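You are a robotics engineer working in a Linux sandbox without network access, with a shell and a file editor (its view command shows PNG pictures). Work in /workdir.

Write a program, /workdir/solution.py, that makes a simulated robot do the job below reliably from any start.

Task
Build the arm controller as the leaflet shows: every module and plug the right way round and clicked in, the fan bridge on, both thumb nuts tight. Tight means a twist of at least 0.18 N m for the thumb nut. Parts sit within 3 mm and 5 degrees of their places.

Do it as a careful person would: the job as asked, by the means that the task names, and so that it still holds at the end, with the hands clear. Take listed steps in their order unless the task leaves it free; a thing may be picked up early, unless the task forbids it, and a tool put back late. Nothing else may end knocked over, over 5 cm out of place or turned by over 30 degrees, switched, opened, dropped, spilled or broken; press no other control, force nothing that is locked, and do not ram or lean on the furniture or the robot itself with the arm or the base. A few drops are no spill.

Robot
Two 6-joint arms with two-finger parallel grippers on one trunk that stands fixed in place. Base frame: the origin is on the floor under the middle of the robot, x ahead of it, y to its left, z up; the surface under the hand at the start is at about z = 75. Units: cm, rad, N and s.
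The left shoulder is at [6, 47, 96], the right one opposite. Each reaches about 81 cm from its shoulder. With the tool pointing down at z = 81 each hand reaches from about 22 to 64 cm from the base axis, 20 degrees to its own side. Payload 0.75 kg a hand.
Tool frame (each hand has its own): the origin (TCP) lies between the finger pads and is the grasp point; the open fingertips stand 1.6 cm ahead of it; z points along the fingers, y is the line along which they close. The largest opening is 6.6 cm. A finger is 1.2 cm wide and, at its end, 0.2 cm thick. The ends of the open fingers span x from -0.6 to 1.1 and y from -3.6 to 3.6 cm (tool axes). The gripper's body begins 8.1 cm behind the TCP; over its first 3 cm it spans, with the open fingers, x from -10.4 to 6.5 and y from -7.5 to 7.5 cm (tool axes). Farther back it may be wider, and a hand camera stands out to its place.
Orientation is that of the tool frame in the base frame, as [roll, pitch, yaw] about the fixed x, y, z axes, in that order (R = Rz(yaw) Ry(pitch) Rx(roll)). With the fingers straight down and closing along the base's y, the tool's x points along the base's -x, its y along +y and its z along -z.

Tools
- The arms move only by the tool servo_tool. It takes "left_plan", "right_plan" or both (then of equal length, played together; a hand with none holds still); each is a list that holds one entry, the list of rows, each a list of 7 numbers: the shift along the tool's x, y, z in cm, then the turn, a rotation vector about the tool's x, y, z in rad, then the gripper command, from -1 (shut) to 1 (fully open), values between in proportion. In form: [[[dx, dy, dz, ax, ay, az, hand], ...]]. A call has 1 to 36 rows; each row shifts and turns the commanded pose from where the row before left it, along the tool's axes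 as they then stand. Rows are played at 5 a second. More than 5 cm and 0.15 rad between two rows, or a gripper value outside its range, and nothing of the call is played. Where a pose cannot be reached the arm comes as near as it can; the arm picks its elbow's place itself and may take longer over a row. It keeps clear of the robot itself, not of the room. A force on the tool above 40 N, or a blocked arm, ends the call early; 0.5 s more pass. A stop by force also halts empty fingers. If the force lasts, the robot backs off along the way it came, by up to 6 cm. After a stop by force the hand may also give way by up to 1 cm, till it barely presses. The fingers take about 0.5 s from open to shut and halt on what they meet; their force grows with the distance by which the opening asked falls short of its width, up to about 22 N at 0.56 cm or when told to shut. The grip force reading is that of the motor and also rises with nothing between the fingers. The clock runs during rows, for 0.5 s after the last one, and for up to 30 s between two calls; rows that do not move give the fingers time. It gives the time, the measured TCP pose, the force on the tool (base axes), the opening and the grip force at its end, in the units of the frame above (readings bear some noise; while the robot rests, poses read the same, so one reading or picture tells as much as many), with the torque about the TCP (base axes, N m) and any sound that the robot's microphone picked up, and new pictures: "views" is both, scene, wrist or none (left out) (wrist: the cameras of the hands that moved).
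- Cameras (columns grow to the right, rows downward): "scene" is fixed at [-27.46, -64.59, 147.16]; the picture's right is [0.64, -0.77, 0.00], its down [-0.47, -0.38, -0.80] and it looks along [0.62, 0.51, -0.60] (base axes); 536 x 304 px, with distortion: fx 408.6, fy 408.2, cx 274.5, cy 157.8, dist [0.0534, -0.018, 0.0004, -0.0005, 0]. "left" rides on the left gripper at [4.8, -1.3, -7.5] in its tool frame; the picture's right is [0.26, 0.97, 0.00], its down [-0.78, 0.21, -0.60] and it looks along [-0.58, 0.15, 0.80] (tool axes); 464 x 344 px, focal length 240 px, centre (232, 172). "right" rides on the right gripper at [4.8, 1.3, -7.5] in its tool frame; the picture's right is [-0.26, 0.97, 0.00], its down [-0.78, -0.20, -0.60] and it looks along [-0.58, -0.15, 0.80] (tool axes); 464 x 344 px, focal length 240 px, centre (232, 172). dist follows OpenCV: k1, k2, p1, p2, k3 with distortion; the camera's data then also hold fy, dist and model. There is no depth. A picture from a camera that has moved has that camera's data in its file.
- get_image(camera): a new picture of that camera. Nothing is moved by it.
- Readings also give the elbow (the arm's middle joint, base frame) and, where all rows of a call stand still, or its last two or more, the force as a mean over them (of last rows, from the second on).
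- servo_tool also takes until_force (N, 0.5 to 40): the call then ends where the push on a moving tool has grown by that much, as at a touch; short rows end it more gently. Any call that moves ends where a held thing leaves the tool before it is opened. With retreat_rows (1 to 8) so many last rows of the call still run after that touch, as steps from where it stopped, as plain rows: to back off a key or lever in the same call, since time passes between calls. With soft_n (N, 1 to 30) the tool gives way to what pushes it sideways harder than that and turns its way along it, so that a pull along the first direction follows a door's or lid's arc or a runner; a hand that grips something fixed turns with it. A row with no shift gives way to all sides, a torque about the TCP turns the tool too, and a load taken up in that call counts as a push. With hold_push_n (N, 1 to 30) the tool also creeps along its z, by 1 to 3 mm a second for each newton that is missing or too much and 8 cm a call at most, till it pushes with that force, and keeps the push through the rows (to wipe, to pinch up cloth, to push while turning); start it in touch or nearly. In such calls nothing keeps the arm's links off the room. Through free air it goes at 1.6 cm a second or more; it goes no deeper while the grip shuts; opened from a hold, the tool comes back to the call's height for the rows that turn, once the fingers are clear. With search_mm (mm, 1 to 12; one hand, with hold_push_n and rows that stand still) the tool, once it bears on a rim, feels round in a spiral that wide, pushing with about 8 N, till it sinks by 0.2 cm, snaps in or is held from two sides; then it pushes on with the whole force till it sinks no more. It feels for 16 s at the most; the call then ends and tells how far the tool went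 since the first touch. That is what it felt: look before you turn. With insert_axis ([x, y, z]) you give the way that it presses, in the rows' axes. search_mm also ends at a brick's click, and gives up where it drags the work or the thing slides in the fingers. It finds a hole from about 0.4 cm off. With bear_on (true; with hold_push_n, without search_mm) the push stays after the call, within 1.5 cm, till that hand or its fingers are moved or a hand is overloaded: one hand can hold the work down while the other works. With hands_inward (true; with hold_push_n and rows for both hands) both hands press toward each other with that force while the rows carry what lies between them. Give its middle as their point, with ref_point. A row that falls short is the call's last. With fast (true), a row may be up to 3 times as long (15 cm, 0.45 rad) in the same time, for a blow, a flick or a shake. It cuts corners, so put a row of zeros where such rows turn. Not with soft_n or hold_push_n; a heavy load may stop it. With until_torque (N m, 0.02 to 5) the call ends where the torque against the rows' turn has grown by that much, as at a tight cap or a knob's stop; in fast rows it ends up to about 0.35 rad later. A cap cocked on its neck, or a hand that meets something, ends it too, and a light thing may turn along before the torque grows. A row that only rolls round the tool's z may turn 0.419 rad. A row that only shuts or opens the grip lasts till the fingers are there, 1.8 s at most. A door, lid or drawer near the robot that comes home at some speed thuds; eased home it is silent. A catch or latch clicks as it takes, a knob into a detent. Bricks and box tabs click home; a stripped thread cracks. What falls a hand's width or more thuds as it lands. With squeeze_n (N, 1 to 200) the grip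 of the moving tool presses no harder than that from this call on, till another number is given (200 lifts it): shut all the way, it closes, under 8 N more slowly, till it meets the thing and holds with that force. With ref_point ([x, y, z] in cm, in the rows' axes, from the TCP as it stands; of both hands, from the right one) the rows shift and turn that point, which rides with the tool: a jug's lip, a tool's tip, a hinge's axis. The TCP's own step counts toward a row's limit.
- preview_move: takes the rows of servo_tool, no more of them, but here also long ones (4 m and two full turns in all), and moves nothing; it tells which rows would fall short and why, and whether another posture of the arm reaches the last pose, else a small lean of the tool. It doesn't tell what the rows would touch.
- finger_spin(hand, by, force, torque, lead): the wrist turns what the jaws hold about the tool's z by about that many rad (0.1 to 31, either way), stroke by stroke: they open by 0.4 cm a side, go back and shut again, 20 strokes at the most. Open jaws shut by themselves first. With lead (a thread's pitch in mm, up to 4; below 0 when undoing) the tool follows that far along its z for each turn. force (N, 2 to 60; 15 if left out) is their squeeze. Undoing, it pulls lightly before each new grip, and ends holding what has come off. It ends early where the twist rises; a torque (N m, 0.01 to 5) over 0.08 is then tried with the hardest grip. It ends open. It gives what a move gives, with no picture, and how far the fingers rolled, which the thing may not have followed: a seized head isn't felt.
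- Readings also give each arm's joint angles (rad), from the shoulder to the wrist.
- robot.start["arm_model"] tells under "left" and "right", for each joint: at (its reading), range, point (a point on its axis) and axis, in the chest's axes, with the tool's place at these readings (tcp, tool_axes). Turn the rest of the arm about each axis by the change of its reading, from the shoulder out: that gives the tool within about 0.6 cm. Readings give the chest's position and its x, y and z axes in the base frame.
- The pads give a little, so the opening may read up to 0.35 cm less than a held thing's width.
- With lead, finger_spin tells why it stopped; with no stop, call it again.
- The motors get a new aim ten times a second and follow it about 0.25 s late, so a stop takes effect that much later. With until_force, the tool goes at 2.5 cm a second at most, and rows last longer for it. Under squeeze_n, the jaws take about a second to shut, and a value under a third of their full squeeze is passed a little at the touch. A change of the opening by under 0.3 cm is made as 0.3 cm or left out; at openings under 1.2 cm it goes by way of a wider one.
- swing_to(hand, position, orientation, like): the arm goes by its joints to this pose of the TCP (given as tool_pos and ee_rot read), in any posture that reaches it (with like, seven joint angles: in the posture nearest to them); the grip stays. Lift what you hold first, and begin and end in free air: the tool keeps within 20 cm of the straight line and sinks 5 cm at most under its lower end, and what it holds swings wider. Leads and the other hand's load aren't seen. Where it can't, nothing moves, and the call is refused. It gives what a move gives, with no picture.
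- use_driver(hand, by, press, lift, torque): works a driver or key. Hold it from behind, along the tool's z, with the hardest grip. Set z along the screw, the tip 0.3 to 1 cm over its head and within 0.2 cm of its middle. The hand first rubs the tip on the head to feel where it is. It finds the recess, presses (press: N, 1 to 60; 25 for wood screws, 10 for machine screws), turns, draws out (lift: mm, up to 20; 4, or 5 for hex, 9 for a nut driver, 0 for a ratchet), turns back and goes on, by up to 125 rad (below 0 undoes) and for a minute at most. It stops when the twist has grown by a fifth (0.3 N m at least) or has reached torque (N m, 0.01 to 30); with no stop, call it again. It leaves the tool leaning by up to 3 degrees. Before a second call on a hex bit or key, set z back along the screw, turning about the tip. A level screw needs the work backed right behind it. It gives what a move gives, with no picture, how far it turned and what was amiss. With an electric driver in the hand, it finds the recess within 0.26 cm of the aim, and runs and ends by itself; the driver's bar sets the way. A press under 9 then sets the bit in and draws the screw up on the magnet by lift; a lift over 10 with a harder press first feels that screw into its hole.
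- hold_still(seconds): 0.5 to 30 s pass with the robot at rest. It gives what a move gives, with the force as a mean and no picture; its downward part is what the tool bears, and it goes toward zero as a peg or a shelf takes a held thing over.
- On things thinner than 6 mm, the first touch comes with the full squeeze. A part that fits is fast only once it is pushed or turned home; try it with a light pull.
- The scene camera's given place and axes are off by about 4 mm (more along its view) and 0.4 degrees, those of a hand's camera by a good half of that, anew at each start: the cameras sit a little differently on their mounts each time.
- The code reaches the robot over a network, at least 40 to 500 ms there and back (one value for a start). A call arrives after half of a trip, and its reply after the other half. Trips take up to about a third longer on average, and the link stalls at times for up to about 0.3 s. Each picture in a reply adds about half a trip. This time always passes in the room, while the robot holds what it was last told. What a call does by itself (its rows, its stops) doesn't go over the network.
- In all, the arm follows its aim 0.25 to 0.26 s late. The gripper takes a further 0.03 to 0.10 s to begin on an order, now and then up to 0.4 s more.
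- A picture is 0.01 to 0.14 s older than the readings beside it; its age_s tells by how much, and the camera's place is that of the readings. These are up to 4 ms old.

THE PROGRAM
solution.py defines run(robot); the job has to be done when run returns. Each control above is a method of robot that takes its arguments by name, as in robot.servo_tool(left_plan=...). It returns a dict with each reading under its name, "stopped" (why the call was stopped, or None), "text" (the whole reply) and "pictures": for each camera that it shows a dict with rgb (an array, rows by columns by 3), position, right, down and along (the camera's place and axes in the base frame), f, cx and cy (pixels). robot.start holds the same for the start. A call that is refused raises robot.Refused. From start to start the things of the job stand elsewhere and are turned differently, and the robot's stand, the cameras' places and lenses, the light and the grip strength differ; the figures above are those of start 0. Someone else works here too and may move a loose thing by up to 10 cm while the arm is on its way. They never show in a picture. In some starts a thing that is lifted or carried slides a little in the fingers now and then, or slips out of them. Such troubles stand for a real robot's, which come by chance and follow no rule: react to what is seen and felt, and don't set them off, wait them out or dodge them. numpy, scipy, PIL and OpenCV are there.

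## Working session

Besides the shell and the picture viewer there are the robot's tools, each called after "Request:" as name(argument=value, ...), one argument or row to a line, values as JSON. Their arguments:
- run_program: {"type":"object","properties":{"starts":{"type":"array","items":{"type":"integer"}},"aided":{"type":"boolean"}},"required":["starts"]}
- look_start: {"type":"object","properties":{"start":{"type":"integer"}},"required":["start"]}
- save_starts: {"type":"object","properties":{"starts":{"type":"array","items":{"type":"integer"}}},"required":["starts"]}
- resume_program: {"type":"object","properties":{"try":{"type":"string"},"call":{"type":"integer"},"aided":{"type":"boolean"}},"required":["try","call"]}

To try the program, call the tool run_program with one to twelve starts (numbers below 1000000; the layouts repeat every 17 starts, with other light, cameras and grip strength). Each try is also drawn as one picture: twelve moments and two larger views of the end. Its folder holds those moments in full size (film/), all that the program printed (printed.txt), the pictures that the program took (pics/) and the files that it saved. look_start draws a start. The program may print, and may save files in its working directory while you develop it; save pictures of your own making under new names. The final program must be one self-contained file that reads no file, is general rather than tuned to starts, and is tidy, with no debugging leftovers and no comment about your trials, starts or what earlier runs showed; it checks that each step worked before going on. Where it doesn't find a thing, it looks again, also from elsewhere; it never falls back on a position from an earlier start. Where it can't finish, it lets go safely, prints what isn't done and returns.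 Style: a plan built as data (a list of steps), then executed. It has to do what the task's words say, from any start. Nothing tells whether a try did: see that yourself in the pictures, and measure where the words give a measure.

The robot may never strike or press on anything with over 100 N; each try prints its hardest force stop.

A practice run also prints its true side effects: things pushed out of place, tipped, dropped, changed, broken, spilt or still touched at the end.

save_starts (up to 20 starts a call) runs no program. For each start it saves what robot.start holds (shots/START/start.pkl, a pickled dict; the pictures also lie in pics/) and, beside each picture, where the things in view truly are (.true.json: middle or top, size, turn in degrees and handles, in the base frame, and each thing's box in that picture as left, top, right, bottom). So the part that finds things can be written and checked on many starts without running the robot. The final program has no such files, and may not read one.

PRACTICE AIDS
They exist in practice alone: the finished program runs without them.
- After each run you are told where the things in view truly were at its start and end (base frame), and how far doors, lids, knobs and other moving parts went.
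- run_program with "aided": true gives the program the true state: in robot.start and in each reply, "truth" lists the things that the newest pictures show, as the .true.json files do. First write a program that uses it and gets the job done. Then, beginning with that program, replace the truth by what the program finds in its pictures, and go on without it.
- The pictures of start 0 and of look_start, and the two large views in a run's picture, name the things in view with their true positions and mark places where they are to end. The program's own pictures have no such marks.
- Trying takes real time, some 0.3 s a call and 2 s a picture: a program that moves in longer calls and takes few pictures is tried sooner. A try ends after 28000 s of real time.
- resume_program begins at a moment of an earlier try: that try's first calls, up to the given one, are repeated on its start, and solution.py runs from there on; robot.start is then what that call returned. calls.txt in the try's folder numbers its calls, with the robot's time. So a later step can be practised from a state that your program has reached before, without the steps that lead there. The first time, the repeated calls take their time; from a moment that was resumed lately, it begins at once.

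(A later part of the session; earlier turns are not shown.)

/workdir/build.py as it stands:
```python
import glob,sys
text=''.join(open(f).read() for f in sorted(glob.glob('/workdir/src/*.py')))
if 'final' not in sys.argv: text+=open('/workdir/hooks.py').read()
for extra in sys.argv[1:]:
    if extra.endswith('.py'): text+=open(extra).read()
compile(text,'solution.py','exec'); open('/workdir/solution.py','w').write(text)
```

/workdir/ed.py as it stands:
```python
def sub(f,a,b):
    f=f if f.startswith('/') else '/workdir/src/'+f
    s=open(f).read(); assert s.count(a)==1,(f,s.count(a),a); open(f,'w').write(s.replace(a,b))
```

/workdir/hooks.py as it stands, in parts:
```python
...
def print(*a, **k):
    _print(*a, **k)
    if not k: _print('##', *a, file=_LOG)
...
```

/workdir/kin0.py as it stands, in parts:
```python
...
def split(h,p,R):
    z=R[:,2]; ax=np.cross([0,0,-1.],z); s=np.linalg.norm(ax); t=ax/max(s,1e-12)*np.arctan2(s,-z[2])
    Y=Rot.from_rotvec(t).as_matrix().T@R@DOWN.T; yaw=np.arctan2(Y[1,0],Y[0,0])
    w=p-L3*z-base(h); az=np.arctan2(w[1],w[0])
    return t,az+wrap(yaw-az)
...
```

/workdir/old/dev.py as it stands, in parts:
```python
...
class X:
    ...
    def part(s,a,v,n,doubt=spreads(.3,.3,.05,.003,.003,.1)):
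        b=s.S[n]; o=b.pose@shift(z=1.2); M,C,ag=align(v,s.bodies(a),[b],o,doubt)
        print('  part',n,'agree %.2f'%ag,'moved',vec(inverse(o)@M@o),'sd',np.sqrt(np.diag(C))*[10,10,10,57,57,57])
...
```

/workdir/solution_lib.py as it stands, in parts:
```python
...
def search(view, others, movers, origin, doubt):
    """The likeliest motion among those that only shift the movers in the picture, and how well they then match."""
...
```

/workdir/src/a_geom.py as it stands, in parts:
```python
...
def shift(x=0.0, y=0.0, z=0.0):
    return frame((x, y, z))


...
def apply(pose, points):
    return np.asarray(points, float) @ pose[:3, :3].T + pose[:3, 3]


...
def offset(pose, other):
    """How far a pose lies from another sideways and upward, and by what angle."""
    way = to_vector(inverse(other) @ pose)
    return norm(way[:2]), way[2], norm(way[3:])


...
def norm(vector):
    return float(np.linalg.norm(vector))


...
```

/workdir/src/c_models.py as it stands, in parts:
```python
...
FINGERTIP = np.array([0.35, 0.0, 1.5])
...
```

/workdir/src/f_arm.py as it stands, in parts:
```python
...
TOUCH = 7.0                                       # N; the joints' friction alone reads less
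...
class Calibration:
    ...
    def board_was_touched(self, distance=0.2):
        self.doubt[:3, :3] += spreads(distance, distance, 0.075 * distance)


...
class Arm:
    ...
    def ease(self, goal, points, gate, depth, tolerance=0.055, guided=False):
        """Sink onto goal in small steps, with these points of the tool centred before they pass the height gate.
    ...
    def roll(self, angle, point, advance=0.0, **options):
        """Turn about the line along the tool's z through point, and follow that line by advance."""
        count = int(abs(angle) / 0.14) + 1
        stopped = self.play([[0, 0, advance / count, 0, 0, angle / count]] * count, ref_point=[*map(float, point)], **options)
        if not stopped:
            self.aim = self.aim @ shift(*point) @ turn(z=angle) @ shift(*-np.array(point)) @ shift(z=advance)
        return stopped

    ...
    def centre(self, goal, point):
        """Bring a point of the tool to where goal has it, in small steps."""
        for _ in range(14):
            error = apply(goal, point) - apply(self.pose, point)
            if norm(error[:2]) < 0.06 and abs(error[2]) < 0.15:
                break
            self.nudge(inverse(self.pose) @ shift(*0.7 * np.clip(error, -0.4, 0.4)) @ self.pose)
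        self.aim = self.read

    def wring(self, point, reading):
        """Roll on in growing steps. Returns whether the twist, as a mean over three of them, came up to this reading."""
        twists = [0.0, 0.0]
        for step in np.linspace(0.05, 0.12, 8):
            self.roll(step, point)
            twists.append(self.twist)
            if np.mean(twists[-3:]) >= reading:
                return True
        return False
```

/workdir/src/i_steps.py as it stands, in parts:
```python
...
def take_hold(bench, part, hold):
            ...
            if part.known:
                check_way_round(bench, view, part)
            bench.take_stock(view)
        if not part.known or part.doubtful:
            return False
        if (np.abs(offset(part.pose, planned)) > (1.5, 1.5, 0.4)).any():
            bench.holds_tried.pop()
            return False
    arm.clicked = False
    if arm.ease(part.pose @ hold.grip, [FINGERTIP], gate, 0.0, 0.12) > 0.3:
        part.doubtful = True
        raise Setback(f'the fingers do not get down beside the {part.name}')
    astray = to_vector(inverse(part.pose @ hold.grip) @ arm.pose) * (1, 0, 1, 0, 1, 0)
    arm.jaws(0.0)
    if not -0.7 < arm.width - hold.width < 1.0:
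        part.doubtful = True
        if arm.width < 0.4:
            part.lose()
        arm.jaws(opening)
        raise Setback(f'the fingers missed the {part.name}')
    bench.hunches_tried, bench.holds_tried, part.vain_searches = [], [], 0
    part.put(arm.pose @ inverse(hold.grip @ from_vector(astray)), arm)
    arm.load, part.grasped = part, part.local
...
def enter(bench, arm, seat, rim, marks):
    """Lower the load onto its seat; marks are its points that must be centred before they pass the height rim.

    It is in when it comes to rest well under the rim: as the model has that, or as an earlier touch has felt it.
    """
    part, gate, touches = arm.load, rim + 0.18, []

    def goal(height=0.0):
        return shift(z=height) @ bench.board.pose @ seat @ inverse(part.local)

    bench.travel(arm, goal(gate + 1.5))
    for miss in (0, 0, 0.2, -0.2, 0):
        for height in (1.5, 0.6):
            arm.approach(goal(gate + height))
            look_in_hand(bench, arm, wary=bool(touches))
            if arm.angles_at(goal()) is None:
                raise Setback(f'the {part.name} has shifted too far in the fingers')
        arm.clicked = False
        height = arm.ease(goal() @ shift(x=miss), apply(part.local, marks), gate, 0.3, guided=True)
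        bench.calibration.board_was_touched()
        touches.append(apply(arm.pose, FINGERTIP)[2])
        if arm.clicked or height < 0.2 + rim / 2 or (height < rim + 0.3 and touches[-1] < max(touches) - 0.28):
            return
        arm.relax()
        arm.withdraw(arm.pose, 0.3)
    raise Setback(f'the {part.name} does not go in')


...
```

```bash
cd /workdir && cat ed.py && cat hooks.py && cat src/j_plan.py
```

```text
def sub(f,a,b):
    f=f if f.startswith('/') else '/workdir/src/'+f
    s=open(f).read(); assert s.count(a)==1,(f,s.count(a),a); open(f,'w').write(s.replace(a,b))


# ================================================================ development hooks
import pickle as _pk, time as _tm, sys as _sys
np.set_printoptions(precision=2, suppress=True, linewidth=200)
_LOG = open('log.txt', 'w', buffering=1); _V = []; _S = dict(bench=None, calls=0, t=0)
def _p(*a): print(*a, file=_LOG)
def _vec(T): v = to_vector(T); return np.r_[v[:3] * 10, np.degrees(v[3:])].round(1)
def _wrap(owner, name, after=None, before=None):
    f = owner[name] if isinstance(owner, dict) else getattr(owner, name)
    def g(*a, **k):
        s = None
        try: s = before(*a, **k) if before else None
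        except SystemError: raise
        except Exception as e: _p('HOOK', name, repr(e))
        r = f(*a, **k)
        try: after and after(r, s, *a, **k)
        except SystemError: raise
        except Exception as e: _p('HOOK', name, repr(e))
        return r
    owner.__setitem__(name, g) if isinstance(owner, dict) else setattr(owner, name, g)
def _looked(v, s, b, arm):
    _V.append(dict(f=v.focal, c=v.centre, pose=v.pose, tool=arm.pose, w=arm.width, arm=arm.name, board=b.calibration.pose,
                   things=[(t.name, t.pose if t.known else None) for t in [b.tray, b.board] + b.parts]))
    _S['view'] = v
def _refresh(*a, **k):
    b = _S['bench']
    if _V: _V[-1]['things'] = [(t.name, t.pose if t.known else None) for t in [b.tray, b.board] + b.parts]
def _noted(r, s, arm, reply):
    _S['t'] = reply.get('time_s', 0); _S['calls'] += 1
    if _S['t'] > _S.get('cap', 4500): raise SystemError('dev time cap')
    x = [l for l in reply['text'].split('\n') if not l.startswith(('left_', 'right_', 'chest', 'time')) and l.strip() and 'joints allow' not in l and 'stops so far' not in l and 'head pan' not in l]
    if x and reply is not arm.robot.start: _p('      !', _S['calls'], x, 'F', arm.force, 'T', arm.twist)
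_G = globals()
_wrap(Bench, '__init__', lambda r, s, b, robot: _S.update(bench=b))
_wrap(Bench, 'look', _looked)
_wrap(Bench, 'fit_board', lambda r, s, b, v: _p('  look %d %s board %.2f' % (len(_V), v.arm.name, r.agreement), _vec(inverse(v.arm.pose) @ r.motion @ v.arm.pose), 'sd', (np.sqrt(np.diag(r.doubt)) * [10, 10, 10, 57, 57, 57]).round(1)[:3]))
_wrap(_G, 'judge', lambda r, s, *a, **k: _S.update(score=r.score, share=r.share))
_wrap(Bench, 'follow', lambda r, s, b, v, part, *a: (a or not part.known) and (_p('    follow', part.name, '%.2f %.2f' % (_S.get('score', 0), _S.get('share', 0)), _vec(inverse(s) @ part.pose) if part.known else 'LOST'), _refresh()), lambda b, v, part, *a: part.pose)
_wrap(Bench, 'take_stock', lambda r, s, b, v, *a: ([_p('    found', p.name, _vec(inverse(b.board.pose) @ p.pose)) for p in s if p.known], r and _p('    hunches', [(k.name, round(x.score, 2), apply(x.pose, k.shape.middle).round(1).tolist()) for x, k in r]), _refresh()), lambda b, v, *a: [p for p in b.parts if not p.known])
_wrap(_G, 'check_way_round', lambda r, s, b, v, part: abs(heading(inverse(s) @ part.pose)) > .3 and _p('    TURNED', part.name, _vec(inverse(s) @ part.pose)), lambda b, v, part: part.pose)
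_wrap(_G, 'take_hold', lambda r, s, b, part, h: _p('  holds w %.2f' % h.arm.width, _vec(h.grip @ part.local)) if r else _p('  LIES OTHERWISE'),
      lambda b, part, h: _p('pick', part.name, h.arm.name, 'across', h.grip[:3, 1].round(1), 'tilt %.2f' % -np.arcsin((part.pose @ h.grip)[2, 0] * -1), 'MAKESHIFT' * h.makeshift, 'at', part.pose[:3, 3], 'call', _S['calls']) or _S.update(grip=h.grip))
_wrap(Planner, 'best_route', lambda r, s, pl, seats: _p('  route', pl.part.name, '%.1f' % r.strain, r.hold and r.hold.arm.name, '' if r.spot is None else 'spot %s up %s' % (r.spot[:2, 3], r.spot[2, :3]), '%.1fs' % (_tm.process_time() - s)), lambda *a: _tm.process_time())
_wrap(_G, 'look_in_hand', lambda r, s, b, arm, **k: (_p('    in hand', _vec(_S['grip'] @ arm.load.local), '|', *_S.pop('fits')), _refresh()))
_wrap(_G, 'inspect', lambda r, s, b, arm, part, seat, d: (_p('    inspect', part.name, '%.2f %.2f' % (_S['score'], _S['share']), _vec(inverse(seat) @ part.local)), _refresh()))
_wrap(Arm, 'note', _noted)
_wrap(_G, 'settle', lambda r, s, sc, kind, place: _p('    settle', kind.name, len(sc), '%.2f' % r.score, r.pose is not None and (apply(r.pose, kind.shape.middle), r.pose[2, :3])))
_wrap(Bench, 'identify', lambda r, s, b, v, place: r[0].score > 0.2 and _p('      identify', r[1].name, '%.2f' % r[0].score, place))
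_wrap(Bench, 'examine', _refresh)
_wrap(_G, 'locate', lambda r, s, v, o, m, origin, d, *a: any(d is x for x in GRASP_DOUBTS) and _S.setdefault('fits', []).append('%.2f %s' % (r.agreement, _vec(inverse(origin) @ r.motion @ origin)[[0, 2, 4]])))
_wrap(Arm, 'wring', lambda r, s, *a: _p('    wring', r))
_wrap(Bench, 'travel', lambda r, s, b, arm, *a: arm.load and _p('    carried %d rows, top %.1f' % (_S['rows'], _S['top']), 'off', ((arm.pose - a[0])[:3, 3] * 10).round(0)))
_wrap(Arm, 'move', None, lambda arm, *g, **k: _S.update(rows=len(g), top=max(p[2, 3] for p in g) - FLOOR))
_wrap(Arm, 'ease', lambda r, s, arm, goal, pts, *a, **k: _p('    ease %d steps, left %.2f' % (_S['calls'] - s, r), ((apply(arm.pose, pts) - apply(goal, pts)).mean(0)[:2] * 10).round(1), 'F', arm.force), lambda *a, **k: _S['calls'])
_wrap(Arm, 'withdraw', lambda r, s, arm, start, h: _p('    withdraw %d steps' % (_S['calls'] - s), 'worst %.1f' % _S['worst']), lambda arm, start, h: _S.update(worst=0, line=apply(start, FINGERTIP)) or _S['calls'])
_wrap(Arm, 'nudge', lambda r, s, arm, *a, **k: 'line' in _S and _S.update(worst=max(_S['worst'], 10 * norm((apply(arm.pose, FINGERTIP) - _S['line'])[:2]))))
_wrap(Arm, 'press', lambda r, s, arm, l: _p('    press %d steps' % (_S['calls'] - s[0]), 'click' if arm.clicked else 'NO CLICK', 'F', arm.force, 'moved', ((arm.pose - s[1])[:3, 3] * 10).round(1)), lambda arm, l: (_S['calls'], arm.pose))
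_wrap(Arm, 'roll', lambda r, s, arm, angle, *a, **k: _p('    roll %.2f -> %.2f T %.3f' % (s[0], arm.angles[5], arm.twist), 'F', arm.force, 'w', arm.width, 'moved', ((arm.pose - s[1])[:3, 3] * 10).round(1)), lambda arm, *a, **k: (arm.angles[5], arm.pose))
_wrap(_G, 'carry_out', None, lambda b, action, args: _p('==', action.__name__, args, 't %.0f' % _S['t']))
_print, _run = print, run
def print(*a, **k):
    _print(*a, **k)
    if not k: _print('##', *a, file=_LOG)
def run(robot):
    try: _G.get('experiment', lambda robot: False)(robot) or _run(robot)
    except SystemError as e: print(e)
    except Exception as e:
        import traceback; _p(traceback.format_exc()); print('CRASH', repr(e)[:200])
    finally: _pk.dump(_V, open('log.pkl', 'wb')); _print('cpu %.0f' % _tm.process_time(), 'looks', len(_V))
_wrap(Arm, 'centre', lambda r, s, arm, goal, pt: _p('    centre %d steps' % (_S['calls'] - s[0]), 'from', s[1], 'to', (apply(inverse(_S['bench'].board.pose) @ arm.pose, pt)[2]).round(2), ((apply(arm.pose, pt) - apply(goal, pt)) * 10).round(1)), lambda arm, goal, pt: (_S['calls'], (apply(inverse(_S['bench'].board.pose) @ arm.pose, pt)[2]).round(2)))
def _cstep(r, s, arm, *a, **k):
    if 'cgoal' in _S: _S['ctrace'].append(np.r_[(apply(arm.pose, _S['cpt']) - _S['cgoal']) * 10, arm.force[2], np.degrees(arm.angles - joint_angles(arm.name, arm.aim))[:5] * 10].round(0).astype(int).tolist())
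_wrap(Arm, 'nudge', _cstep)
_wrap(Arm, 'centre', lambda r, s, arm, g, pt: (_S.pop('cgoal'), len(_S['ctrace']) > 12 and _p('      trace', _S['ctrace'])), lambda arm, g, pt: _S.update(cgoal=apply(g, pt), cpt=pt, ctrace=[]))


# ---------------------------------------------------------------- the job

PLAN = [
    ('looking over the kit', look_over_kit),
    ('the processor', plug_in, 'processor', 'processor'),
    ('the regulator', plug_in, 'regulator', 'regulator'),
    ('the relay', plug_in, 'relay', 'relay'),
    ('the BASE driver', plug_in, 'red driver', 'BASE'),
    ('the LIFT driver', plug_in, 'yellow driver', 'LIFT'),
    ('the GRIP driver', plug_in, 'white driver', 'GRIP'),
    ('the inner terminal plug', plug_in, 'terminal plug', 'inner terminal'),
    ('the outer terminal plug', plug_in, 'terminal plug', 'outer terminal'),
    ('the fan bridge', lay_on_studs, 'fan bridge'),
    ('the first thumb nut', screw_on, 'thumb nut', 'first stud'),
    ('the second thumb nut', screw_on, 'thumb nut', 'second stud'),
]
ATTEMPTS = 6


def free_hands(bench):
    """Lay down or let go what a hand still holds, and lift the hand clear."""
    for arm in bench.arms:
        part = arm.load
        if part and arm.width < 0.4:
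            arm.load = None
            if part.carrier is arm:
                part.lose()
        elif part and part.carrier is arm:
            arm.relax()
            if bench.board.doubtful:
                bench.find_board()
            route = Planner(bench, part).put_aside(Hold(arm, inverse(part.local), arm.width))
            if route.spot is None:
                raise Setback(f'there is no room to lay the {part.name} down')
            lay_down(bench, arm, route.spot)
        elif part:
            let_go(arm)
        if not arm.parked:
            arm.relax()
            arm.rise(TRANSIT_HEIGHT - arm.pose[2, 3])


def draw_back(bench):
    for arm in bench.arms:
        bench.park(arm)


def carry_out(bench, action, arguments):
    for attempt in range(ATTEMPTS):
        try:
            if attempt or any(arm.load for arm in bench.arms):
                free_hands(bench)
            action(bench, *arguments)
            return True
        except Setback as setback:
            print(f'setback: {setback}')
            bench.calibration.board_was_touched(0.6)
    return False


def run(robot):
    bench = Bench(robot)
    to_do = list(PLAN)
    while to_do and carry_out(bench, to_do[0][1], to_do[0][2:]):
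        to_do.pop(0)
    if not carry_out(bench, draw_back, ()):
        to_do.append(('drawing the hands back',))
    print('not done: ' + ', '.join(step[0] for step in to_do) if to_do else 'the controller is built')
```

```bash
cd /workdir && cat src/g_bench.py
```

```text
# ---------------------------------------------------------------- what lies where

FLOOR = TABLE + TRAY_FLOOR
SAFE_HEIGHT, TRANSIT_HEIGHT = 108.0, FLOOR + 9.8  # of the tool: over all that stands near, and over the board
TALL = 103.0                                      # things beyond the tray's ends may be this high
PLATFORM = (19.0, 83.2)                           # front and top of the robot's own deck
CLEARANCE = 1.2
LYING_DOUBT, TILT_DOUBT = spreads(0.35, 0.35, 0.05, 0.003, 0.003, 0.12), spreads(0, 0, 0.08, 0.06, 0.06, 0)
FLAT_DOUBT, LEANING_DOUBT = spreads(0.2, 0.2, 0.02, 0.002, 0.002, 0.2), spreads(0.2, 0.2, 0.15, 0.15, 0.15, 0.2)
VIEW_DOUBT = spreads(0.12, 0.12, 0.03, 0.003, 0.003, 0.01)
SURE, CONFIRMED, LIKELY, STILL_THERE = 0.62, 0.5, 0.35, 0.26               # scores of a likeness
SEARCHES = 3                                      # rounds over the whole tray before a part is given up
Sighting = namedtuple('Sighting', 'score share pose doubt')
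NOT_SEEN, score_of = Sighting(0.0, 0.0, None, None), attrgetter('score')


class Thing:
    """Its pose counts from its carrier's: a hand, the calibration (which has the board's pose) or nothing."""

    def __init__(self, kind):
        self.kind, self.name, self.shape = kind, kind.name, kind.shape
        self.carrier, self.local, self.known = None, None, False
        self.last_seen, self.doubtful, self.vain_searches = None, False, 0

    def lose(self):
        self.last_seen = self.middle if self.known else self.last_seen
        self.carrier, self.known, self.doubtful = None, False, self.last_seen is not None

    def put(self, pose, carrier=None):
        self.carrier, self.local, self.known = carrier, inverse(carrier.pose) @ pose if carrier else pose, True
        self.plumb = inverse(pose) @ levelled(pose)
        middles, halves = self.shape.boxes.mean(1), np.ptp(self.shape.boxes, axis=1) / 2
        middles, halves = middles @ self.plumb[:3, :3], halves @ np.abs(self.plumb[:3, :3])
        self.level_boxes = middles - halves, middles + halves

    @property
    def pose(self):
        return self.carrier.pose @ self.local if self.carrier else self.local

    @property
    def body(self):
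        return Body(self.shape, self.pose)

    @property
    def middle(self):
        return apply(self.pose, self.shape.middle)

    @property
    def top(self):
        return apply(self.pose, self.shape.points)[:, 2].max()

    @property
    def upright(self):
        return slant(self.pose) < 0.5

    @property
    def lying(self):
        return self.known and self.carrier is None


def gap(points, thing):
    """How near these points come to a thing when they are lowered from above."""
    local, (low, high) = apply(inverse(thing.pose @ thing.plumb), points)[:, None], thing.level_boxes
    beyond = np.maximum(np.maximum((low - local) * (1, 1, 0), local - high), 0)
    return float(np.sqrt((beyond ** 2).sum(2).min(initial=np.inf)))


class Relief:
    """The heights of some things over a grid on the table, each thing widened by a margin."""

    CORNER, CELL, CELLS = np.array([0.0, -70.0]), 0.2, np.array([450, 700])

    def __init__(self, things, margin):
        grid, tops = np.full(self.CELLS[::-1], TABLE, np.float32), []
        for thing in things:
            for (x0, y0, _), (x1, y1, z) in zip(*thing.level_boxes):
                tops.append(apply(thing.pose @ thing.plumb, [(x0, y0, z), (x1, y0, z), (x1, y1, z), (x0, y1, z)]))
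        for top in sorted(tops, key=lambda top: top[0, 2]):
            cv2.fillConvexPoly(grid, self.cells(top), float(top[0, 2]))
        self.grid = cv2.dilate(grid, cv2.getStructuringElement(cv2.MORPH_ELLIPSE, (2 * round(margin / self.CELL) + 1,) * 2))
        self.grid[:, :round(PLATFORM[0] / self.CELL)] = PLATFORM[1]

    def cells(self, points):
        return np.clip(np.rint((points[..., :2] - self.CORNER) / self.CELL), 0, self.CELLS - 1).astype(np.int32)

    def under(self, points):
        cells = self.cells(points)
        return self.grid[cells[..., 1], cells[..., 0]]

    def headroom(self, points):
        return (points[..., 2] - self.under(points)).min(-1)

    def behind(self, view, pixel):
        """Where a part would stand whose middle shows at this pixel."""
        for height in np.arange(FLOOR + 7.0, TABLE - 0.3, -0.2):
            point = view.on_plane(pixel, height + 1.2)
            if self.under(point) >= height:
                return np.r_[point[:2], self.under(point)]


def patches(view, mask, height):
    """The patches of a mask, largest first, each as points on the plane at that height."""
    count, labels, stats, _ = cv2.connectedComponentsWithStats(cv2.morphologyEx(
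        mask.astype(np.uint8), cv2.MORPH_OPEN, np.ones((3, 3), np.uint8)))
    order = 1 + np.argsort(-stats[1:, cv2.CC_STAT_AREA])
    return [view.on_plane(np.argwhere(labels == i)[:, ::-1], height) for i in order if stats[i, cv2.CC_STAT_AREA] > 300]


def outline(points):
    """Middle, size (short side first) and heading of the short side of the least rectangle round the points."""
    middle, size, angle = cv2.minAreaRect(points[:, :2].astype(np.float32))
    return np.array(middle), np.sort(size), np.radians(angle + 90 * (size[0] > size[1]))


def judge(view, others, body, doubt, halo=3):
    """Fit a part's model to the picture, and score the likeness."""
    fit = locate(view, others, [body], shift(*apply(body.pose, body.shape.middle)), doubt, (1.5, 1.0, 0.7, 0.7))
    body = Body(body.shape, fit.motion @ body.pose)
    share, off_tint = appraise(view, others, body)
    likeness = (matches(view, others, [body], 1, halo).max() + fit.agreement) / 2 - max(0.0, off_tint - 0.1)
    return Sighting(likeness + 0.4 * (explained(view, others, body) - 0.65), share, body.pose, fit.doubt)


def guesses(view, others, kind, place, tumbled, lean=(0, 0)):
    """The best sighting of a part that stands flat at a place and, if it may have tumbled, of one on each of its faces."""
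    origin = shift(*place)
    for i, poses in enumerate(postures(kind, lean)):
        trials = [(*search(view, others, [Body(kind.shape, origin @ pose)], origin, spreads(0.4, 0.4, 0, 0, 0, 0)), pose)
                  for pose in poses]
        motion, _, pose = max(trials, key=lambda trial: trial[1])
        body = Body(kind.shape, origin @ from_vector(motion) @ pose)
        if i == 0 and not any(lean):
            yield judge(view, others, body, FLAT_DOUBT)
        if not tumbled:
            break
        yield judge(view, others, body, LEANING_DOUBT)


def settle(scenes, kind, place):
    """The sighting of a part at a place that holds best in all these pairs of a view and the other things in it."""
    def track(seen):
        sightings = []
        for view, others in scenes * 2:
            seen = judge(view, others, Body(kind.shape, seen.pose), seen.doubt + VIEW_DOUBT, halo=10)
            sightings = (sightings + [seen])[-len(scenes):]
        scores, shares = np.array([seen[:2] for seen in sightings]).T
        scatter = np.ptp([apply(seen.pose, kind.shape.middle) for seen in sightings], axis=0).max()
        flat = slant(seen.pose) < 0.03
        return seen._replace(score=scores @ shares / max(shares.sum(), 1.0) - 0.3 * scatter + 0.02 * flat)

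    best = NOT_SEEN
    for leans in ([(0, 0)], [(0.45, 0), (-0.45, 0), (0, 0.45), (0, -0.45)]):
        for scene in scenes if best.score < SURE else []:
            firsts = [seen for lean in leans for seen in guesses(*scene, kind, place, True, lean)]
            best = max(best, *map(track, sorted(firsts, key=score_of)[-4:]), key=score_of)
    return best


class Bench:
    def __init__(self, robot):
        self.calibration = Calibration()
        self.arms = [Arm(robot, name, self.calibration) for name in SHOULDER]
        self.board, self.tray = (Thing(Kind(name, 1, 1, shape, []))
                                 for name, shape in (('board', board_shape()), ('tray', tray_shape())))
        self.parts = [Thing(kind) for kind in KIT for _ in range(kind.count)]
        self.focus = np.r_[np.mean([arm.read[:2, 3] for arm in self.arms], 0), FLOOR]
        self.last_heading, self.calibrated, self.views = None, [], deque(maxlen=16)
        self.hunches_tried, self.holds_tried = [], []

    def things(self, without=()):
        return [thing for thing in [self.tray, self.board] + self.parts if thing.known and thing not in without]

    def fitted(self):
        return [part for part in self.parts if part.carrier is self.calibration]

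    def bodies(self, view, without=()):
        floor = [] if self.tray.known else [Body(BARE_FLOOR, shift(*self.focus))]
        return [thing.body for thing in self.things(without)] + floor + view.fingers()

    def relief(self, margin, without=()):
        return Relief([thing for thing in self.things(without) if thing.carrier not in self.arms], margin)

    def beyond_tray(self, points):
        """How far points lie outside the tray, across it and along it."""
        return np.abs(apply(inverse(self.tray.pose), points)[..., :2]) - TRAY_SIZE / 2

    def overhang(self, points):
        """How far the hand with these points reaches past the tray's ends, where something tall may stand."""
        beyond = self.beyond_tray(points)[..., 1] if self.tray.known else 0.0
        return np.maximum(beyond * (points[..., 2] < TALL), 0).max(-1)

    # -------- getting about

    def use(self, arm):
        """Have this arm, and only this one, over the work."""
        for other in self.arms:
            if other is not arm:
                self.park(other)
        if arm.parked:
            arm.move(self.perch(arm), straight=False)
            arm.parked = False

    def perch(self, arm):
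        outward = (self.focus if self.board.known else arm.pose[:3, 3]) - SHOULDER[arm.name]
        place = SHOULDER[arm.name][:2] + unit(outward[:2]) * min(norm(outward[:2]), 45.0)
        return shift(*place, SAFE_HEIGHT) @ turn(z=np.arctan2(outward[1], outward[0])) @ POINTING_DOWN

    def park(self, arm):
        if not arm.parked:
            self.travel(arm, self.perch(arm))
            arm.move(tool_pose(arm.name, PARKING_ANGLES[arm.name]), straight=False)
            arm.parked = True

    def travel(self, arm, goal, opening=None):
        """Go to goal clear of all that is known. A load is carried low, so that it has no height to fall from."""
        start, load, relief = arm.pose, arm.load, self.relief(CLEARANCE)
        stride, least = (1.5, FLOOR) if load else (3.0, TRANSIT_HEIGHT)
        points = np.vstack([PALM_POINTS, open_fingers(arm.width)]
                           + ([apply(load.local, lattice(load.shape.low, load.shape.high, 1.5))] if load else []))

        def way(*stops):
            poses = np.array([start] + [pose for a, b in zip(stops, stops[1:]) for pose in path(arm.name, a, b, stride)[1:]])
            hands = np.array([apply(pose, points) for pose in poses])
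            needs = np.maximum(poses[:, 2, 3] + CLEARANCE - relief.headroom(hands), least)
            needs[[0, -1]] = np.maximum(needs, poses[:, 2, 3])[[0, -1]]
            along = stride * np.arange(len(poses))
            heights = (needs - np.abs(along[:, None] - along)).max(1)
            heights = np.minimum(np.maximum.accumulate(heights), np.maximum.accumulate(heights[::-1])[::-1])
            hands[..., 2] += (heights - poses[:, 2, 3])[:, None]
            poses[:, 2, 3] = heights
            overhangs = self.overhang(hands)
            risk = (10 * (np.maximum(overhangs - max(1.5, *overhangs[[0, -1]]), 0) ** 2).sum()
                    + 20 * sum(arm.angles_at(pose) is None for pose in poses))
            return risk + len(poses) + (0.5 * (hands[..., 2].min(1) - FLOOR).sum() if load else 0), risk, poses

        ways = [way(start, goal)]
        if self.tray.known and (load or ways[0][1] > 0):
            for via in apply(self.tray.pose, lattice((-8, -16, 0), (8, 16, 0), 4.0)):
                via[2] = max(start[2, 3], goal[2, 3]) if load else max(min(start[2, 3], goal[2, 3]), least)
                ways.append(way(start, frame(via, start[:3, :3]), frame(via, goal[:3, :3]), goal))
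        poses = min(ways, key=lambda way: way[0])[2]
        arm.rise(poses[0][2, 3] - start[2, 3])
        arm.opening = opening or arm.opening
        arm.move(*poses[1:], poses[-1], goal, stride=1.5 * stride)

    def look_at(self, target, distance, roll=0.0, slope=-0.3):
        """Look at target with the hand that is better placed, from farther off if it has no room; None if out of reach."""
        arm = min(self.arms, key=lambda arm: (not arm.load, arm.vantage(target, distance, roll, slope)[0] + 0.35 * arm.parked))
        if self.board.known:
            self.calibrate(arm)
        relief, points = self.relief(CLEARANCE), np.vstack([PALM_POINTS, open_fingers(FULL_OPENING)])
        for distance in np.arange(distance, 45.0, 3.0):
            pose = arm.vantage(target, distance, roll, slope)[1]
            if pose is None:
                continue
            hand = apply(pose, points)
            if self.overhang(hand) < 2 and self.overhang(hand * (1, 1, 0)) < 5 and relief.headroom(hand) > 2:
                self.use(arm)
                self.travel(arm, pose, None if arm.load else FULL_OPENING)
                return self.look(arm)
        return None

    # -------- the board and the tray

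    def look(self, arm):
        """Take a picture and learn from the board, if it is in it, where the hand is."""
        view = arm.picture()
        view.shows_board = self.board.known and self.register(view)
        self.views.append(view)
        if self.board.known and arm in self.calibrated and not view.shows_board:
            if gap(apply(arm.pose, [FINGERTIP]) * (1, 1, 0), self.board) == 0:
                self.board.doubtful = True
                raise Setback('the board is not where it was')
        return view

    def fit_board(self, view):
        built, doubt = [self.board] + self.fitted(), self.calibration.expected_error(view.arm)[0]
        scales = (2.0, 1.2, 0.7, 0.7) if view.arm in self.calibrated else (4.0, 3.0, 2.0, 1.2, 0.7, 0.7)
        return locate(view, self.bodies(view, built), [thing.body for thing in built], view.arm.pose, doubt, scales)

    def register(self, view):
        arm, fit = view.arm, self.fit_board(view)
        seen = inverse(fit.motion @ self.board.pose) @ arm.pose
        as_expected = arm in self.calibrated and norm((inverse(self.board.pose) @ arm.pose - seen)[:3, 3]) < 0.3
        if fit.agreement < (0.4 if as_expected else 0.55):
            return False
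        ground = self.calibration.ground
        self.calibration.learn(arm, seen, fit.doubt)
        drift = self.calibration.ground @ inverse(ground)
        for thing in self.things():
            thing.local = drift @ thing.local if thing.lying else thing.local
        for earlier in self.views:
            earlier.pose = drift @ earlier.pose
        view.pose = arm.pose @ arm.mount
        self.focus, self.last_heading = self.board.pose[:3, 3], heading(self.board.pose)
        return True

    def find_board(self):
        """Seek the board by its green and, if it has been seen, round its last pose."""
        for arm in self.arms:
            arm.rise(TRANSIT_HEIGHT + 2.0 - arm.pose[2, 3])
        turns = () if self.last_heading is None else (0, 0.15, -0.15, 0.3, -0.3, 0.45, -0.45)
        earlier = [(self.focus[:2], self.last_heading + angle) for angle in turns]
        self.board.lose()
        targets = [self.focus + (x, y, 0) for y in (0, 18, -18) for x in (0, -12, 12)]
        for _ in range(14):
            view = targets and self.look_at(targets.pop(0), 33.0)
            if not view:
                continue
            red, green, blue = blur(view.image, 1.5).transpose(2, 0, 1)
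            green = (green > 1.25 * red) & (green > 1.03 * blue) & (green > 25)
            outlines = [outline(points) for points in patches(view, green, FLOOR + PCB_TOP)[:2]]
            places = [(middle, yaw) for middle, size, yaw in outlines if np.abs(size / PCB_SIZE - 1).max() < 0.2]
            if any(self.try_board(view, *place) for place in places + earlier):
                self.board.doubtful = False
                return
            for middle, size, _ in outlines:
                if size.max() < 1.3 * PCB_SIZE.max() and size.prod() > 25 and norm(middle - view.on_plane((232, 80), FLOOR)[:2]) > 2:
                    targets.insert(0, np.r_[middle, FLOOR])
        raise Setback('the board is nowhere to be seen')

    def try_board(self, view, middle, yaw):
        def agreement(yaw):
            self.calibration.place_board(middle, yaw)
            self.board.put(self.calibration.pose, self.calibration)
            return self.fit_board(view).agreement

        agreement(max((yaw, wrap(yaw + np.pi)), key=agreement))
        if not self.register(view):
            self.board.lose()
        return self.board.known

    def calibrate(self, arm):
        """Look at the board from three sides, once for each arm."""
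        if arm in self.calibrated:
            return
        self.use(arm)
        seen = 0
        for distance, roll in ((30.0, 0.0), (22.0, 1.1), (22.0, -1.1)):
            pose = arm.vantage(self.focus, distance, roll)[1]
            if pose is not None:
                self.travel(arm, pose)
                seen += self.look(arm).shows_board
        if seen < 2:
            self.board.doubtful = True
            raise Setback(f'the {arm.name} hand does not see the board')
        self.calibrated.append(arm)

    def find_tray(self):
        """Gather the tray's blue from views round the board till it has the tray's size. Returns those views."""
        self.calibration.pin_ground()
        views = []
        for distance, roll in ((30.0, 0.0), (36.0, 0.5), (36.0, -0.5)):
            views += filter(None, [self.look_at(apply(self.board.pose, (0, y, 0)), distance, roll) for y in (0, 17, -17)])
            blue_points = [self.board.pose[:3, 3]]
            for view in views:
                red, green, blue = blur(view.image, 1.5).transpose(2, 0, 1)
                for points in patches(view, (blue > 1.3 * red) & (green > 1.17 * red) & (blue > 1.06 * green) & (blue > 60), FLOOR):
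                    distances = np.linalg.norm(points - blue_points[0], axis=1)
                    blue_points += [points] * bool(distances.min() < 16 and distances.max() < 40)
            middle, size, yaw = outline(np.vstack(blue_points))
            if np.abs(size - TRAY_SIZE).max() < 3.5:
                self.tray.put(shift(*middle, TABLE) @ turn(z=yaw))
                return views
        raise Setback('the tray is not to be made out')

    # -------- the loose parts

    def follow(self, view, part, least_share=0.7):
        """Correct a part's pose if the view should show it; lose the part if it is not there."""
        others, sight = self.bodies(view, [part]), part.middle - view.pose[:3, 3]
        if norm(sight) < 38 and unit(sight)[2] < -0.6 and appraise(view, others, part.body)[0] > least_share:
            seen = judge(view, others, part.body, LYING_DOUBT + TILT_DOUBT * (slant(part.pose) > 0.05))
            if seen.score > STILL_THERE:
                part.put(seen.pose, part.carrier)
            else:
                part.lose()

    def identify(self, view, place):
        """The sighting and the kind of part that best explain what is seen at a place."""
        others, best = self.bodies(view), (NOT_SEEN, None)
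        for kind in KIT:
            tumbled = any(part.kind is kind and part.doubtful and not part.known for part in self.parts)
            share, off_tint = appraise(view, others, Body(kind.shape, shift(*place) @ turn(z=heading(self.board.pose))))
            if share > 0.4 and (tumbled or off_tint < 0.55):
                for seen in guesses(view, others, kind, place, tumbled):
                    if seen.share > 0.6 and seen.score > best[0].score:
                        best = seen, kind
        return best

    def missing(self, kind=None):
        return [part for part in self.parts if not part.known and kind in (None, part.kind)]

    def take_stock(self, view, margin=0.0):
        """Follow the lying parts, and seek the missing ones in the spots of the picture that nothing explains.

        Returns the sightings that call for a closer look, with their kinds, the best first.
        """
        for part in self.parts:
            if part.lying:
                self.follow(view, part)
        relief, hunches = self.relief(0.0), []
        for pixel in odd_spots(view, self.bodies(view)) if self.missing() else []:
            place = relief.behind(view, pixel)
            taken = any(gap(place[None], part) < 0.3 for part in self.parts if part.lying)
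            on_board = place[2] > FLOOR + 1 and not any(part.doubtful for part in self.missing())
            in_range = (self.beyond_tray(place) < (margin, 0)).all() and place[0] > PLATFORM[0] + 1.5
            if self.missing() and in_range and not taken and not on_board:
                seen, kind = self.identify(view, place)
                if seen.score > SURE and self.missing(kind):
                    self.missing(kind)[0].put(seen.pose)
                elif seen.score > LIKELY:
                    hunches.append((seen, kind))
        return sorted(hunches, key=lambda hunch: -hunch[0].score)

    def examine(self, part):
        """Look at a part from three sides and settle how it lies; lose it if it is not there after all."""
        views = filter(None, (self.look_at(part.middle, 18.0, roll, slope=0.0) for roll in (0.0, 1.6, -1.6, 0.8, -0.8)))
        scenes, seen = [(view, self.bodies(view, [part])) for view in list(islice(views, 3))], NOT_SEEN
        if len(scenes) > 1:
            x, y, z = middle = oddest_point(scenes, np.r_[part.middle[:2], FLOOR] + lattice((-3, -3, 0), (3, 3, 6.5), 0.25))
            seen = settle(scenes, part.kind, (x, y, np.clip(self.relief(0.0, [part]).under(middle), z - 1.5, z - 0.4)))
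        if seen.score > CONFIRMED:
            part.put(seen.pose)
            part.doubtful = False
        else:
            part.lose()

    def find_parts(self):
        """Look where the missing parts were last seen, then over the tray and beside it, till all are known."""
        vantages = [(np.r_[part.last_seen[:2], FLOOR], 24.0, roll, 6.0) for roll in (0.0, 1.6)
                    for part in self.parts if part.doubtful and part.last_seen is not None]
        vantages += [(apply(self.tray.pose, (x, y, TRAY_FLOOR)), distance, roll, margin)
                     for x, distance, roll, margin in ((0, 30, 0, 0), (5, 26, 0.5, 0), (-5, 26, -0.5, 6), (0, 30, -1.0, 6), (0, 30, 1.0, 6))
                     for y in (0, 16, -16)]
        while True:
            for part in self.parts:
                if part.lying and part.doubtful:
                    self.examine(part)
            if all(part.vain_searches >= SEARCHES for part in self.missing()):
                return
            if not vantages:
                self.hunches_tried.clear()
                for part in self.missing():
                    part.vain_searches += 1
                return
            *vantage, margin = vantages.pop(0)
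            view = self.look_at(*vantage)
            for seen, kind in self.take_stock(view, margin) if view else []:
                middle = apply(seen.pose, kind.shape.middle)
                if self.missing(kind) and all(norm(middle - other) > 1.5 for other in self.hunches_tried):
                    self.hunches_tried.append(middle)
                    part = self.missing(kind)[0]
                    part.put(seen.pose)
                    part.doubtful = True

    def survey(self):
        """See to it that the board, the tray and the parts are known."""
        if self.board.doubtful or not self.board.known:
            self.find_board()
        if not self.tray.known:
            for view in self.find_tray():
                self.take_stock(view)
        self.find_parts()
```

```bash
cd /workdir && cat > e39.py <<'EOF'
from ed import sub
sub('i_steps.py','''    for miss in (0, 0, 0.2, -0.2, 0):
''','''    for attempt, miss in enumerate((0, 0, 0.2, -0.2, 0)):
''')
sub('i_steps.py','''        arm.clicked = False
        height = arm.ease(goal() @ shift(x=miss), apply(part.local, marks), gate, 0.3, guided=True)
        bench.calibration.board_was_touched()
        touches.append(apply(arm.pose, FINGERTIP)[2])
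        if arm.clicked or height < 0.2 + rim / 2 or (height < rim + 0.3 and touches[-1] < max(touches) - 0.28):
            return
''','''        arm.clicked, aim = False, goal() @ shift(x=miss)
        arm.ease(aim, apply(part.local, marks), gate, 0.3, guided=True)
        aside, height, _ = offset(part.pose, aim @ part.local)
        bench.calibration.board_was_touched()
        touches.append(apply(arm.pose, FINGERTIP)[2])
        sank_deeper = height < rim + 0.3 and touches[-1] < max(touches) - 0.28
        if arm.clicked or sank_deeper or height + aside < 0.1 + rim / 2 + 0.025 * attempt:
            return
''')
sub('f_arm.py','''        """Bring a point of the tool to where goal has it, in small steps."""
        for _ in range(14):
            error = apply(goal, point) - apply(self.pose, point)
            if norm(error[:2]) < 0.06 and abs(error[2]) < 0.15:
                break
''','''        """Bring a point of the tool to where goal has it, in small steps, asking less as the joints stick and slip."""
        for allowance in 0.015 * np.arange(20):
            error = apply(goal, point) - apply(self.pose, point)
            if self.force[2] > TOUCH or (norm(error[:2]) < 0.08 + allowance and abs(error[2]) < 0.15 + allowance):
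                break
''')
sub('f_arm.py','''        twists = [0.0, 0.0]
        for step in np.linspace(0.05, 0.12, 8):
            self.roll(step, point)
            twists.append(self.twist)
            if np.mean(twists[-3:]) >= reading:
                return True
        return False''','''        twists, start = [0.0, 0.0], apply(self.pose, point)
        for step in np.linspace(0.05, 0.12, 8):
            self.roll(step, point)
            twists.append(self.twist)
            if np.mean(twists[-3:]) >= reading:
                return True
            if norm((apply(self.pose, point) - start)[:2]) > 0.2:
                break
        return False''')
EOF
python3 e39.py && grep -n "def offset" -A8 src/a_geom.py && cat t27.py && cat t29.py
```

```text
56:def offset(pose, other):
57-    """How far a pose lies from another sideways and upward, and by what angle."""
58-    way = to_vector(inverse(other) @ pose)
59-    return norm(way[:2]), way[2], norm(way[3:])
60-
61-
62-def levelled(pose):
63-    """The upright pose at the same place whose x lies under the most level of this pose's axes."""
64-    x, y = pose[:2, np.argmin(np.abs(pose[2, :3]))]
import glob,re,sys,numpy as np
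def nums(s): return np.array([float(x) for x in re.findall(r'-?\d+\.?\d*',s)])
for run in sorted(sum((glob.glob('runs/'+p+'*') for p in sys.argv[1:]),[])):
    try: L=open(run+'/log.txt').read().split('\n')
    except OSError: continue
    on=False
    for i,l in enumerate(L):
        if l.startswith('=='): on='screw_on' in l
        if on and l.strip().startswith('ease') and 'in hand' in L[i-1] and 'in hand' in L[i-3]:
            nxt=[x.strip() for x in L[i+1:i+12] if '!' not in x]
            left,ex,ey=nums(l.split('left')[1])[:3]
            fits=nums(L[i-1].split('|')[1]); 
            if nxt[0].startswith('press'):
                mv=nums(nxt[0].split('moved')[1]); roll=next((x for x in nxt if x.startswith('roll')),'moved 0 0 0'); rm=nums(roll.split('moved')[1])
                res=next((x for x in nxt if x.startswith(('inspect','##'))),'')
                print(run[5:],'left %5.2f err %4.1f %4.1f'%(left,ex,ey),'press %4.1f'%mv[2],'-> %5.2f'%(left+mv[2]/10),'free',fits[5:7],'roll',rm,re.sub(' +',' ',res)[18:50])
            else: print(run[5:],'left %5.2f err %4.1f %4.1f'%(left,ex,ey),'RETRY', 'free',fits[5:7])
import glob,re,sys
for run in sorted(sum((glob.glob('runs/'+p+'*') for p in sys.argv[1:]),[])):
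    L=[l.strip() for l in open(run+'/log.txt') if '!' not in l]; out=[]
    for i,l in enumerate(L):
        if l.startswith('wring'):
            j=i-1; T=[]
            while L[j].startswith('roll'): T.insert(0,'%d'%(100*float(re.search(r'T (\S+)',L[j]).group(1)))); j-=1
            out.append(' '.join(T)+(' OK' if 'True' in l else ' no'))
    print(run[5:],' | '.join(out))
```

```bash
cd /workdir && cat > t30.py <<'EOF'
import glob,re,sys,numpy as np
def nums(s): return np.array([float(x) for x in re.findall(r'-?\d+\.?\d*',s)])
for run in sorted(sum((glob.glob('runs/'+p+'*') for p in sys.argv[1:]),[])):
    L=[l.strip() for l in open(run+'/log.txt') if '!' not in l]; out=[]
    for i,l in enumerate(L):
        if l.startswith('wring'):
            j=i-1; T=[]; M=[]
            while L[j].startswith('roll'): T.insert(0,100*float(re.search(r'T (\S+)',L[j]).group(1))); M.insert(0,nums(L[j].split('moved')[1])[:2]); j-=1
            D=np.linalg.norm(np.cumsum(M,0),axis=1)
            out.append(' '.join('%d(%.1f)'%(t,d) for t,d in zip(T,D))+(' OK' if 'True' in l else ' no'))
    print(run[5:],'\n     '.join(out))
EOF
python3 t30.py 036 038
```

```text
036_start208 12(0.1) 22(0.3) 27(0.3) 31(0.4) OK
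     17(0.1) 20(0.2) 21(0.4) 27(0.7) 38(0.5) OK
036_start249 11(0.4) 17(0.7) 32(0.6) 38(0.6) OK
     14(0.1) 17(0.1) 21(0.1) 33(0.0) 24(0.4) OK
036_start256 17(0.0) 25(0.1) 35(0.1) OK
     25(0.0) 26(0.1) 19(0.2) 16(0.2) 13(0.8) 10(0.3) 25(0.5) 38(0.3) no
     23(0.1) 33(0.1) 36(0.2) OK
036_start34 19(0.0) 15(0.3) 9(0.8) 19(0.8) 25(0.4) 27(0.4) 35(0.6) OK
     14(0.1) 23(0.1) 25(0.1) 26(0.2) 43(0.2) OK
036_start37 14(0.0) 21(0.1) 8(0.4) 9(0.6) 26(0.6) 30(0.6) 33(0.5) OK
     21(0.0) 25(0.0) 26(0.1) 30(0.5) OK
036_start41 15(0.1) 11(0.2) 16(0.6) 20(0.8) 31(1.0) 32(1.2) OK
     20(0.0) 28(0.0) 33(0.1) OK
036_start43 18(0.0) 26(0.1) 20(0.1) 10(0.1) 14(0.1) 22(0.3) 34(0.5) 28(1.3) OK
     18(0.1) 1(0.8) 16(1.1) 21(1.2) 21(1.2) 24(1.8) 0(3.6) 13(5.1) no
     19(0.1) 11(0.3) 8(0.2) 18(0.3) 25(0.5) 34(0.6) OK
036_start44 19(0.1) 30(0.1) 36(0.0) OK
     19(0.0) 28(0.0) 28(0.2) OK
036_start46 19(0.1) 26(0.4) 28(0.1) 32(0.2) OK
     25(0.0) 26(0.1) 34(0.1) OK
036_start50 28(0.0) 33(0.1) 36(0.3) OK
     28(0.1) 22(0.1) 30(0.1) OK
036_start56 18(0.1) 28(0.1) 30(0.2) OK
     17(0.1) 21(0.0) 20(0.0) 13(0.1) 18(0.2) 32(0.1) 34(0.2) OK
036_start88 16(0.0) 18(0.1) 32(0.4) 20(0.4) 14(0.7) 14(0.5) 28(0.5) 41(0.4) OK
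     21(0.1) 26(0.5) 32(0.3) OK
038_start306 
038_start307 -7(0.0) 8(0.1) 15(0.1) 22(0.2) 28(0.2) 28(0.3) OK
     18(0.1) 11(0.1) 11(0.5) 8(0.6) 11(0.6) 19(0.9) 28(0.7) 28(0.9) OK
038_start309 5(0.4) 14(0.1) 22(0.1) 25(0.2) 33(0.5) OK
     20(0.0) 20(0.0) 25(0.0) 30(0.0) OK
038_start310 11(0.1) 15(0.1) 12(0.4) 6(0.4) 18(0.4) 28(0.4) 39(0.3) OK
     16(0.6) 25(0.1) 25(0.1) 32(0.8) OK
038_start311 31(0.0) 23(0.5) 27(1.0) OK
     6(0.2) 9(0.6) 20(0.7) 26(0.7) 25(0.6) 33(0.8) OK
038_start312 23(0.1) 24(0.0) 31(0.1) OK
     16(0.0) 18(0.0) 27(0.0) 34(0.0) OK
038_start313 22(0.3) 13(0.5) 16(1.3) 22(1.2) 23(1.0) 30(1.1) OK
     22(0.1) 28(0.0) 31(0.1) OK
038_start314 18(0.0) 17(0.2) 28(0.1) 32(0.2) OK
     15(0.1) 6(0.2) 11(0.2) 20(0.2) 22(0.2) 27(0.3) 27(1.2) OK
038_start315 19(0.0) 25(0.0) 28(0.1) 33(0.5) OK
     18(0.0) 23(0.0) 28(0.0) 30(0.1) OK
038_start317 4(0.4) 4(0.7) 10(0.3) 21(0.2) 25(0.6) 31(1.0) OK
     19(0.0) 24(0.1) 34(0.0) OK
038_start318 17(0.0) 2(0.3) 18(0.3) 25(0.3) 32(0.3) OK
     24(0.0) 28(0.0) 26(0.0) OK
038_start322 7(0.0) 14(0.1) 23(0.2) 33(0.1) 30(1.1) OK
     4(0.4) 11(1.0) 16(0.9) 20(1.3) 24(1.2) 22(1.9) 4(3.5) 13(4.8) no
     12(0.3) 17(0.7) 18(0.9) 18(1.0) 26(0.9) -3(2.2) 6(3.5) 20(4.9) no
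     19(0.2) 15(0.4) 7(0.3) 9(0.8) 17(1.0) 28(0.4) 20(1.4) 3(3.3) no
     21(0.3) 24(0.1) 32(0.2) OK
```

```bash
cd /workdir && export OMP_NUM_THREADS=1 && grep -n "STUD_TOP\|SOCKET_TOP\|POST_TOP" src/c_models.py | head; python3 build.py && python3 -c "import solution; print('ok')" && (timeout 560 python3 fake.py 3 "(37.7,5)" "()" > fake_out.txt 2>&1; tail -5 fake_out.txt; tail -30 log.txt)
```

```text
9:PCB_TOP, SOCKET_TOP, POST_TOP, STUD_TOP = 1.72, 2.14, 4.66, 6.0
30:        solids += walls(DARK, *socket, 0.135, PCB_TOP, SOCKET_TOP)
32:        solids += [cylinder((45, 70 + i, 20), x, y, 0.57, PCB_TOP, POST_TOP, 6, np.pi / 6),
33:                   cylinder((150, 125 + i, 35), x, y, 0.57, POST_TOP, POST_TOP + 0.005, 6, np.pi / 6),
34:                   cylinder((150, 150 + i, 150), x, y, 0.27, POST_TOP, STUD_TOP, 12)]
ok
setback: the thumb nut is not to be seen in its place
setback: the thumb nut is not to be seen in its place
not done: the first thumb nut, the second thumb nut
cpu 139 looks 109
t 1052 {'overhang 3': 295} [('proc', True), ('regu', True), ('rela', True), ('red ', True), ('yell', True), ('whit', True), ('term', True), ('term', True), ('fan ', 0), ('thum', np.float64(39.8)), ('thum', 0)]
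```

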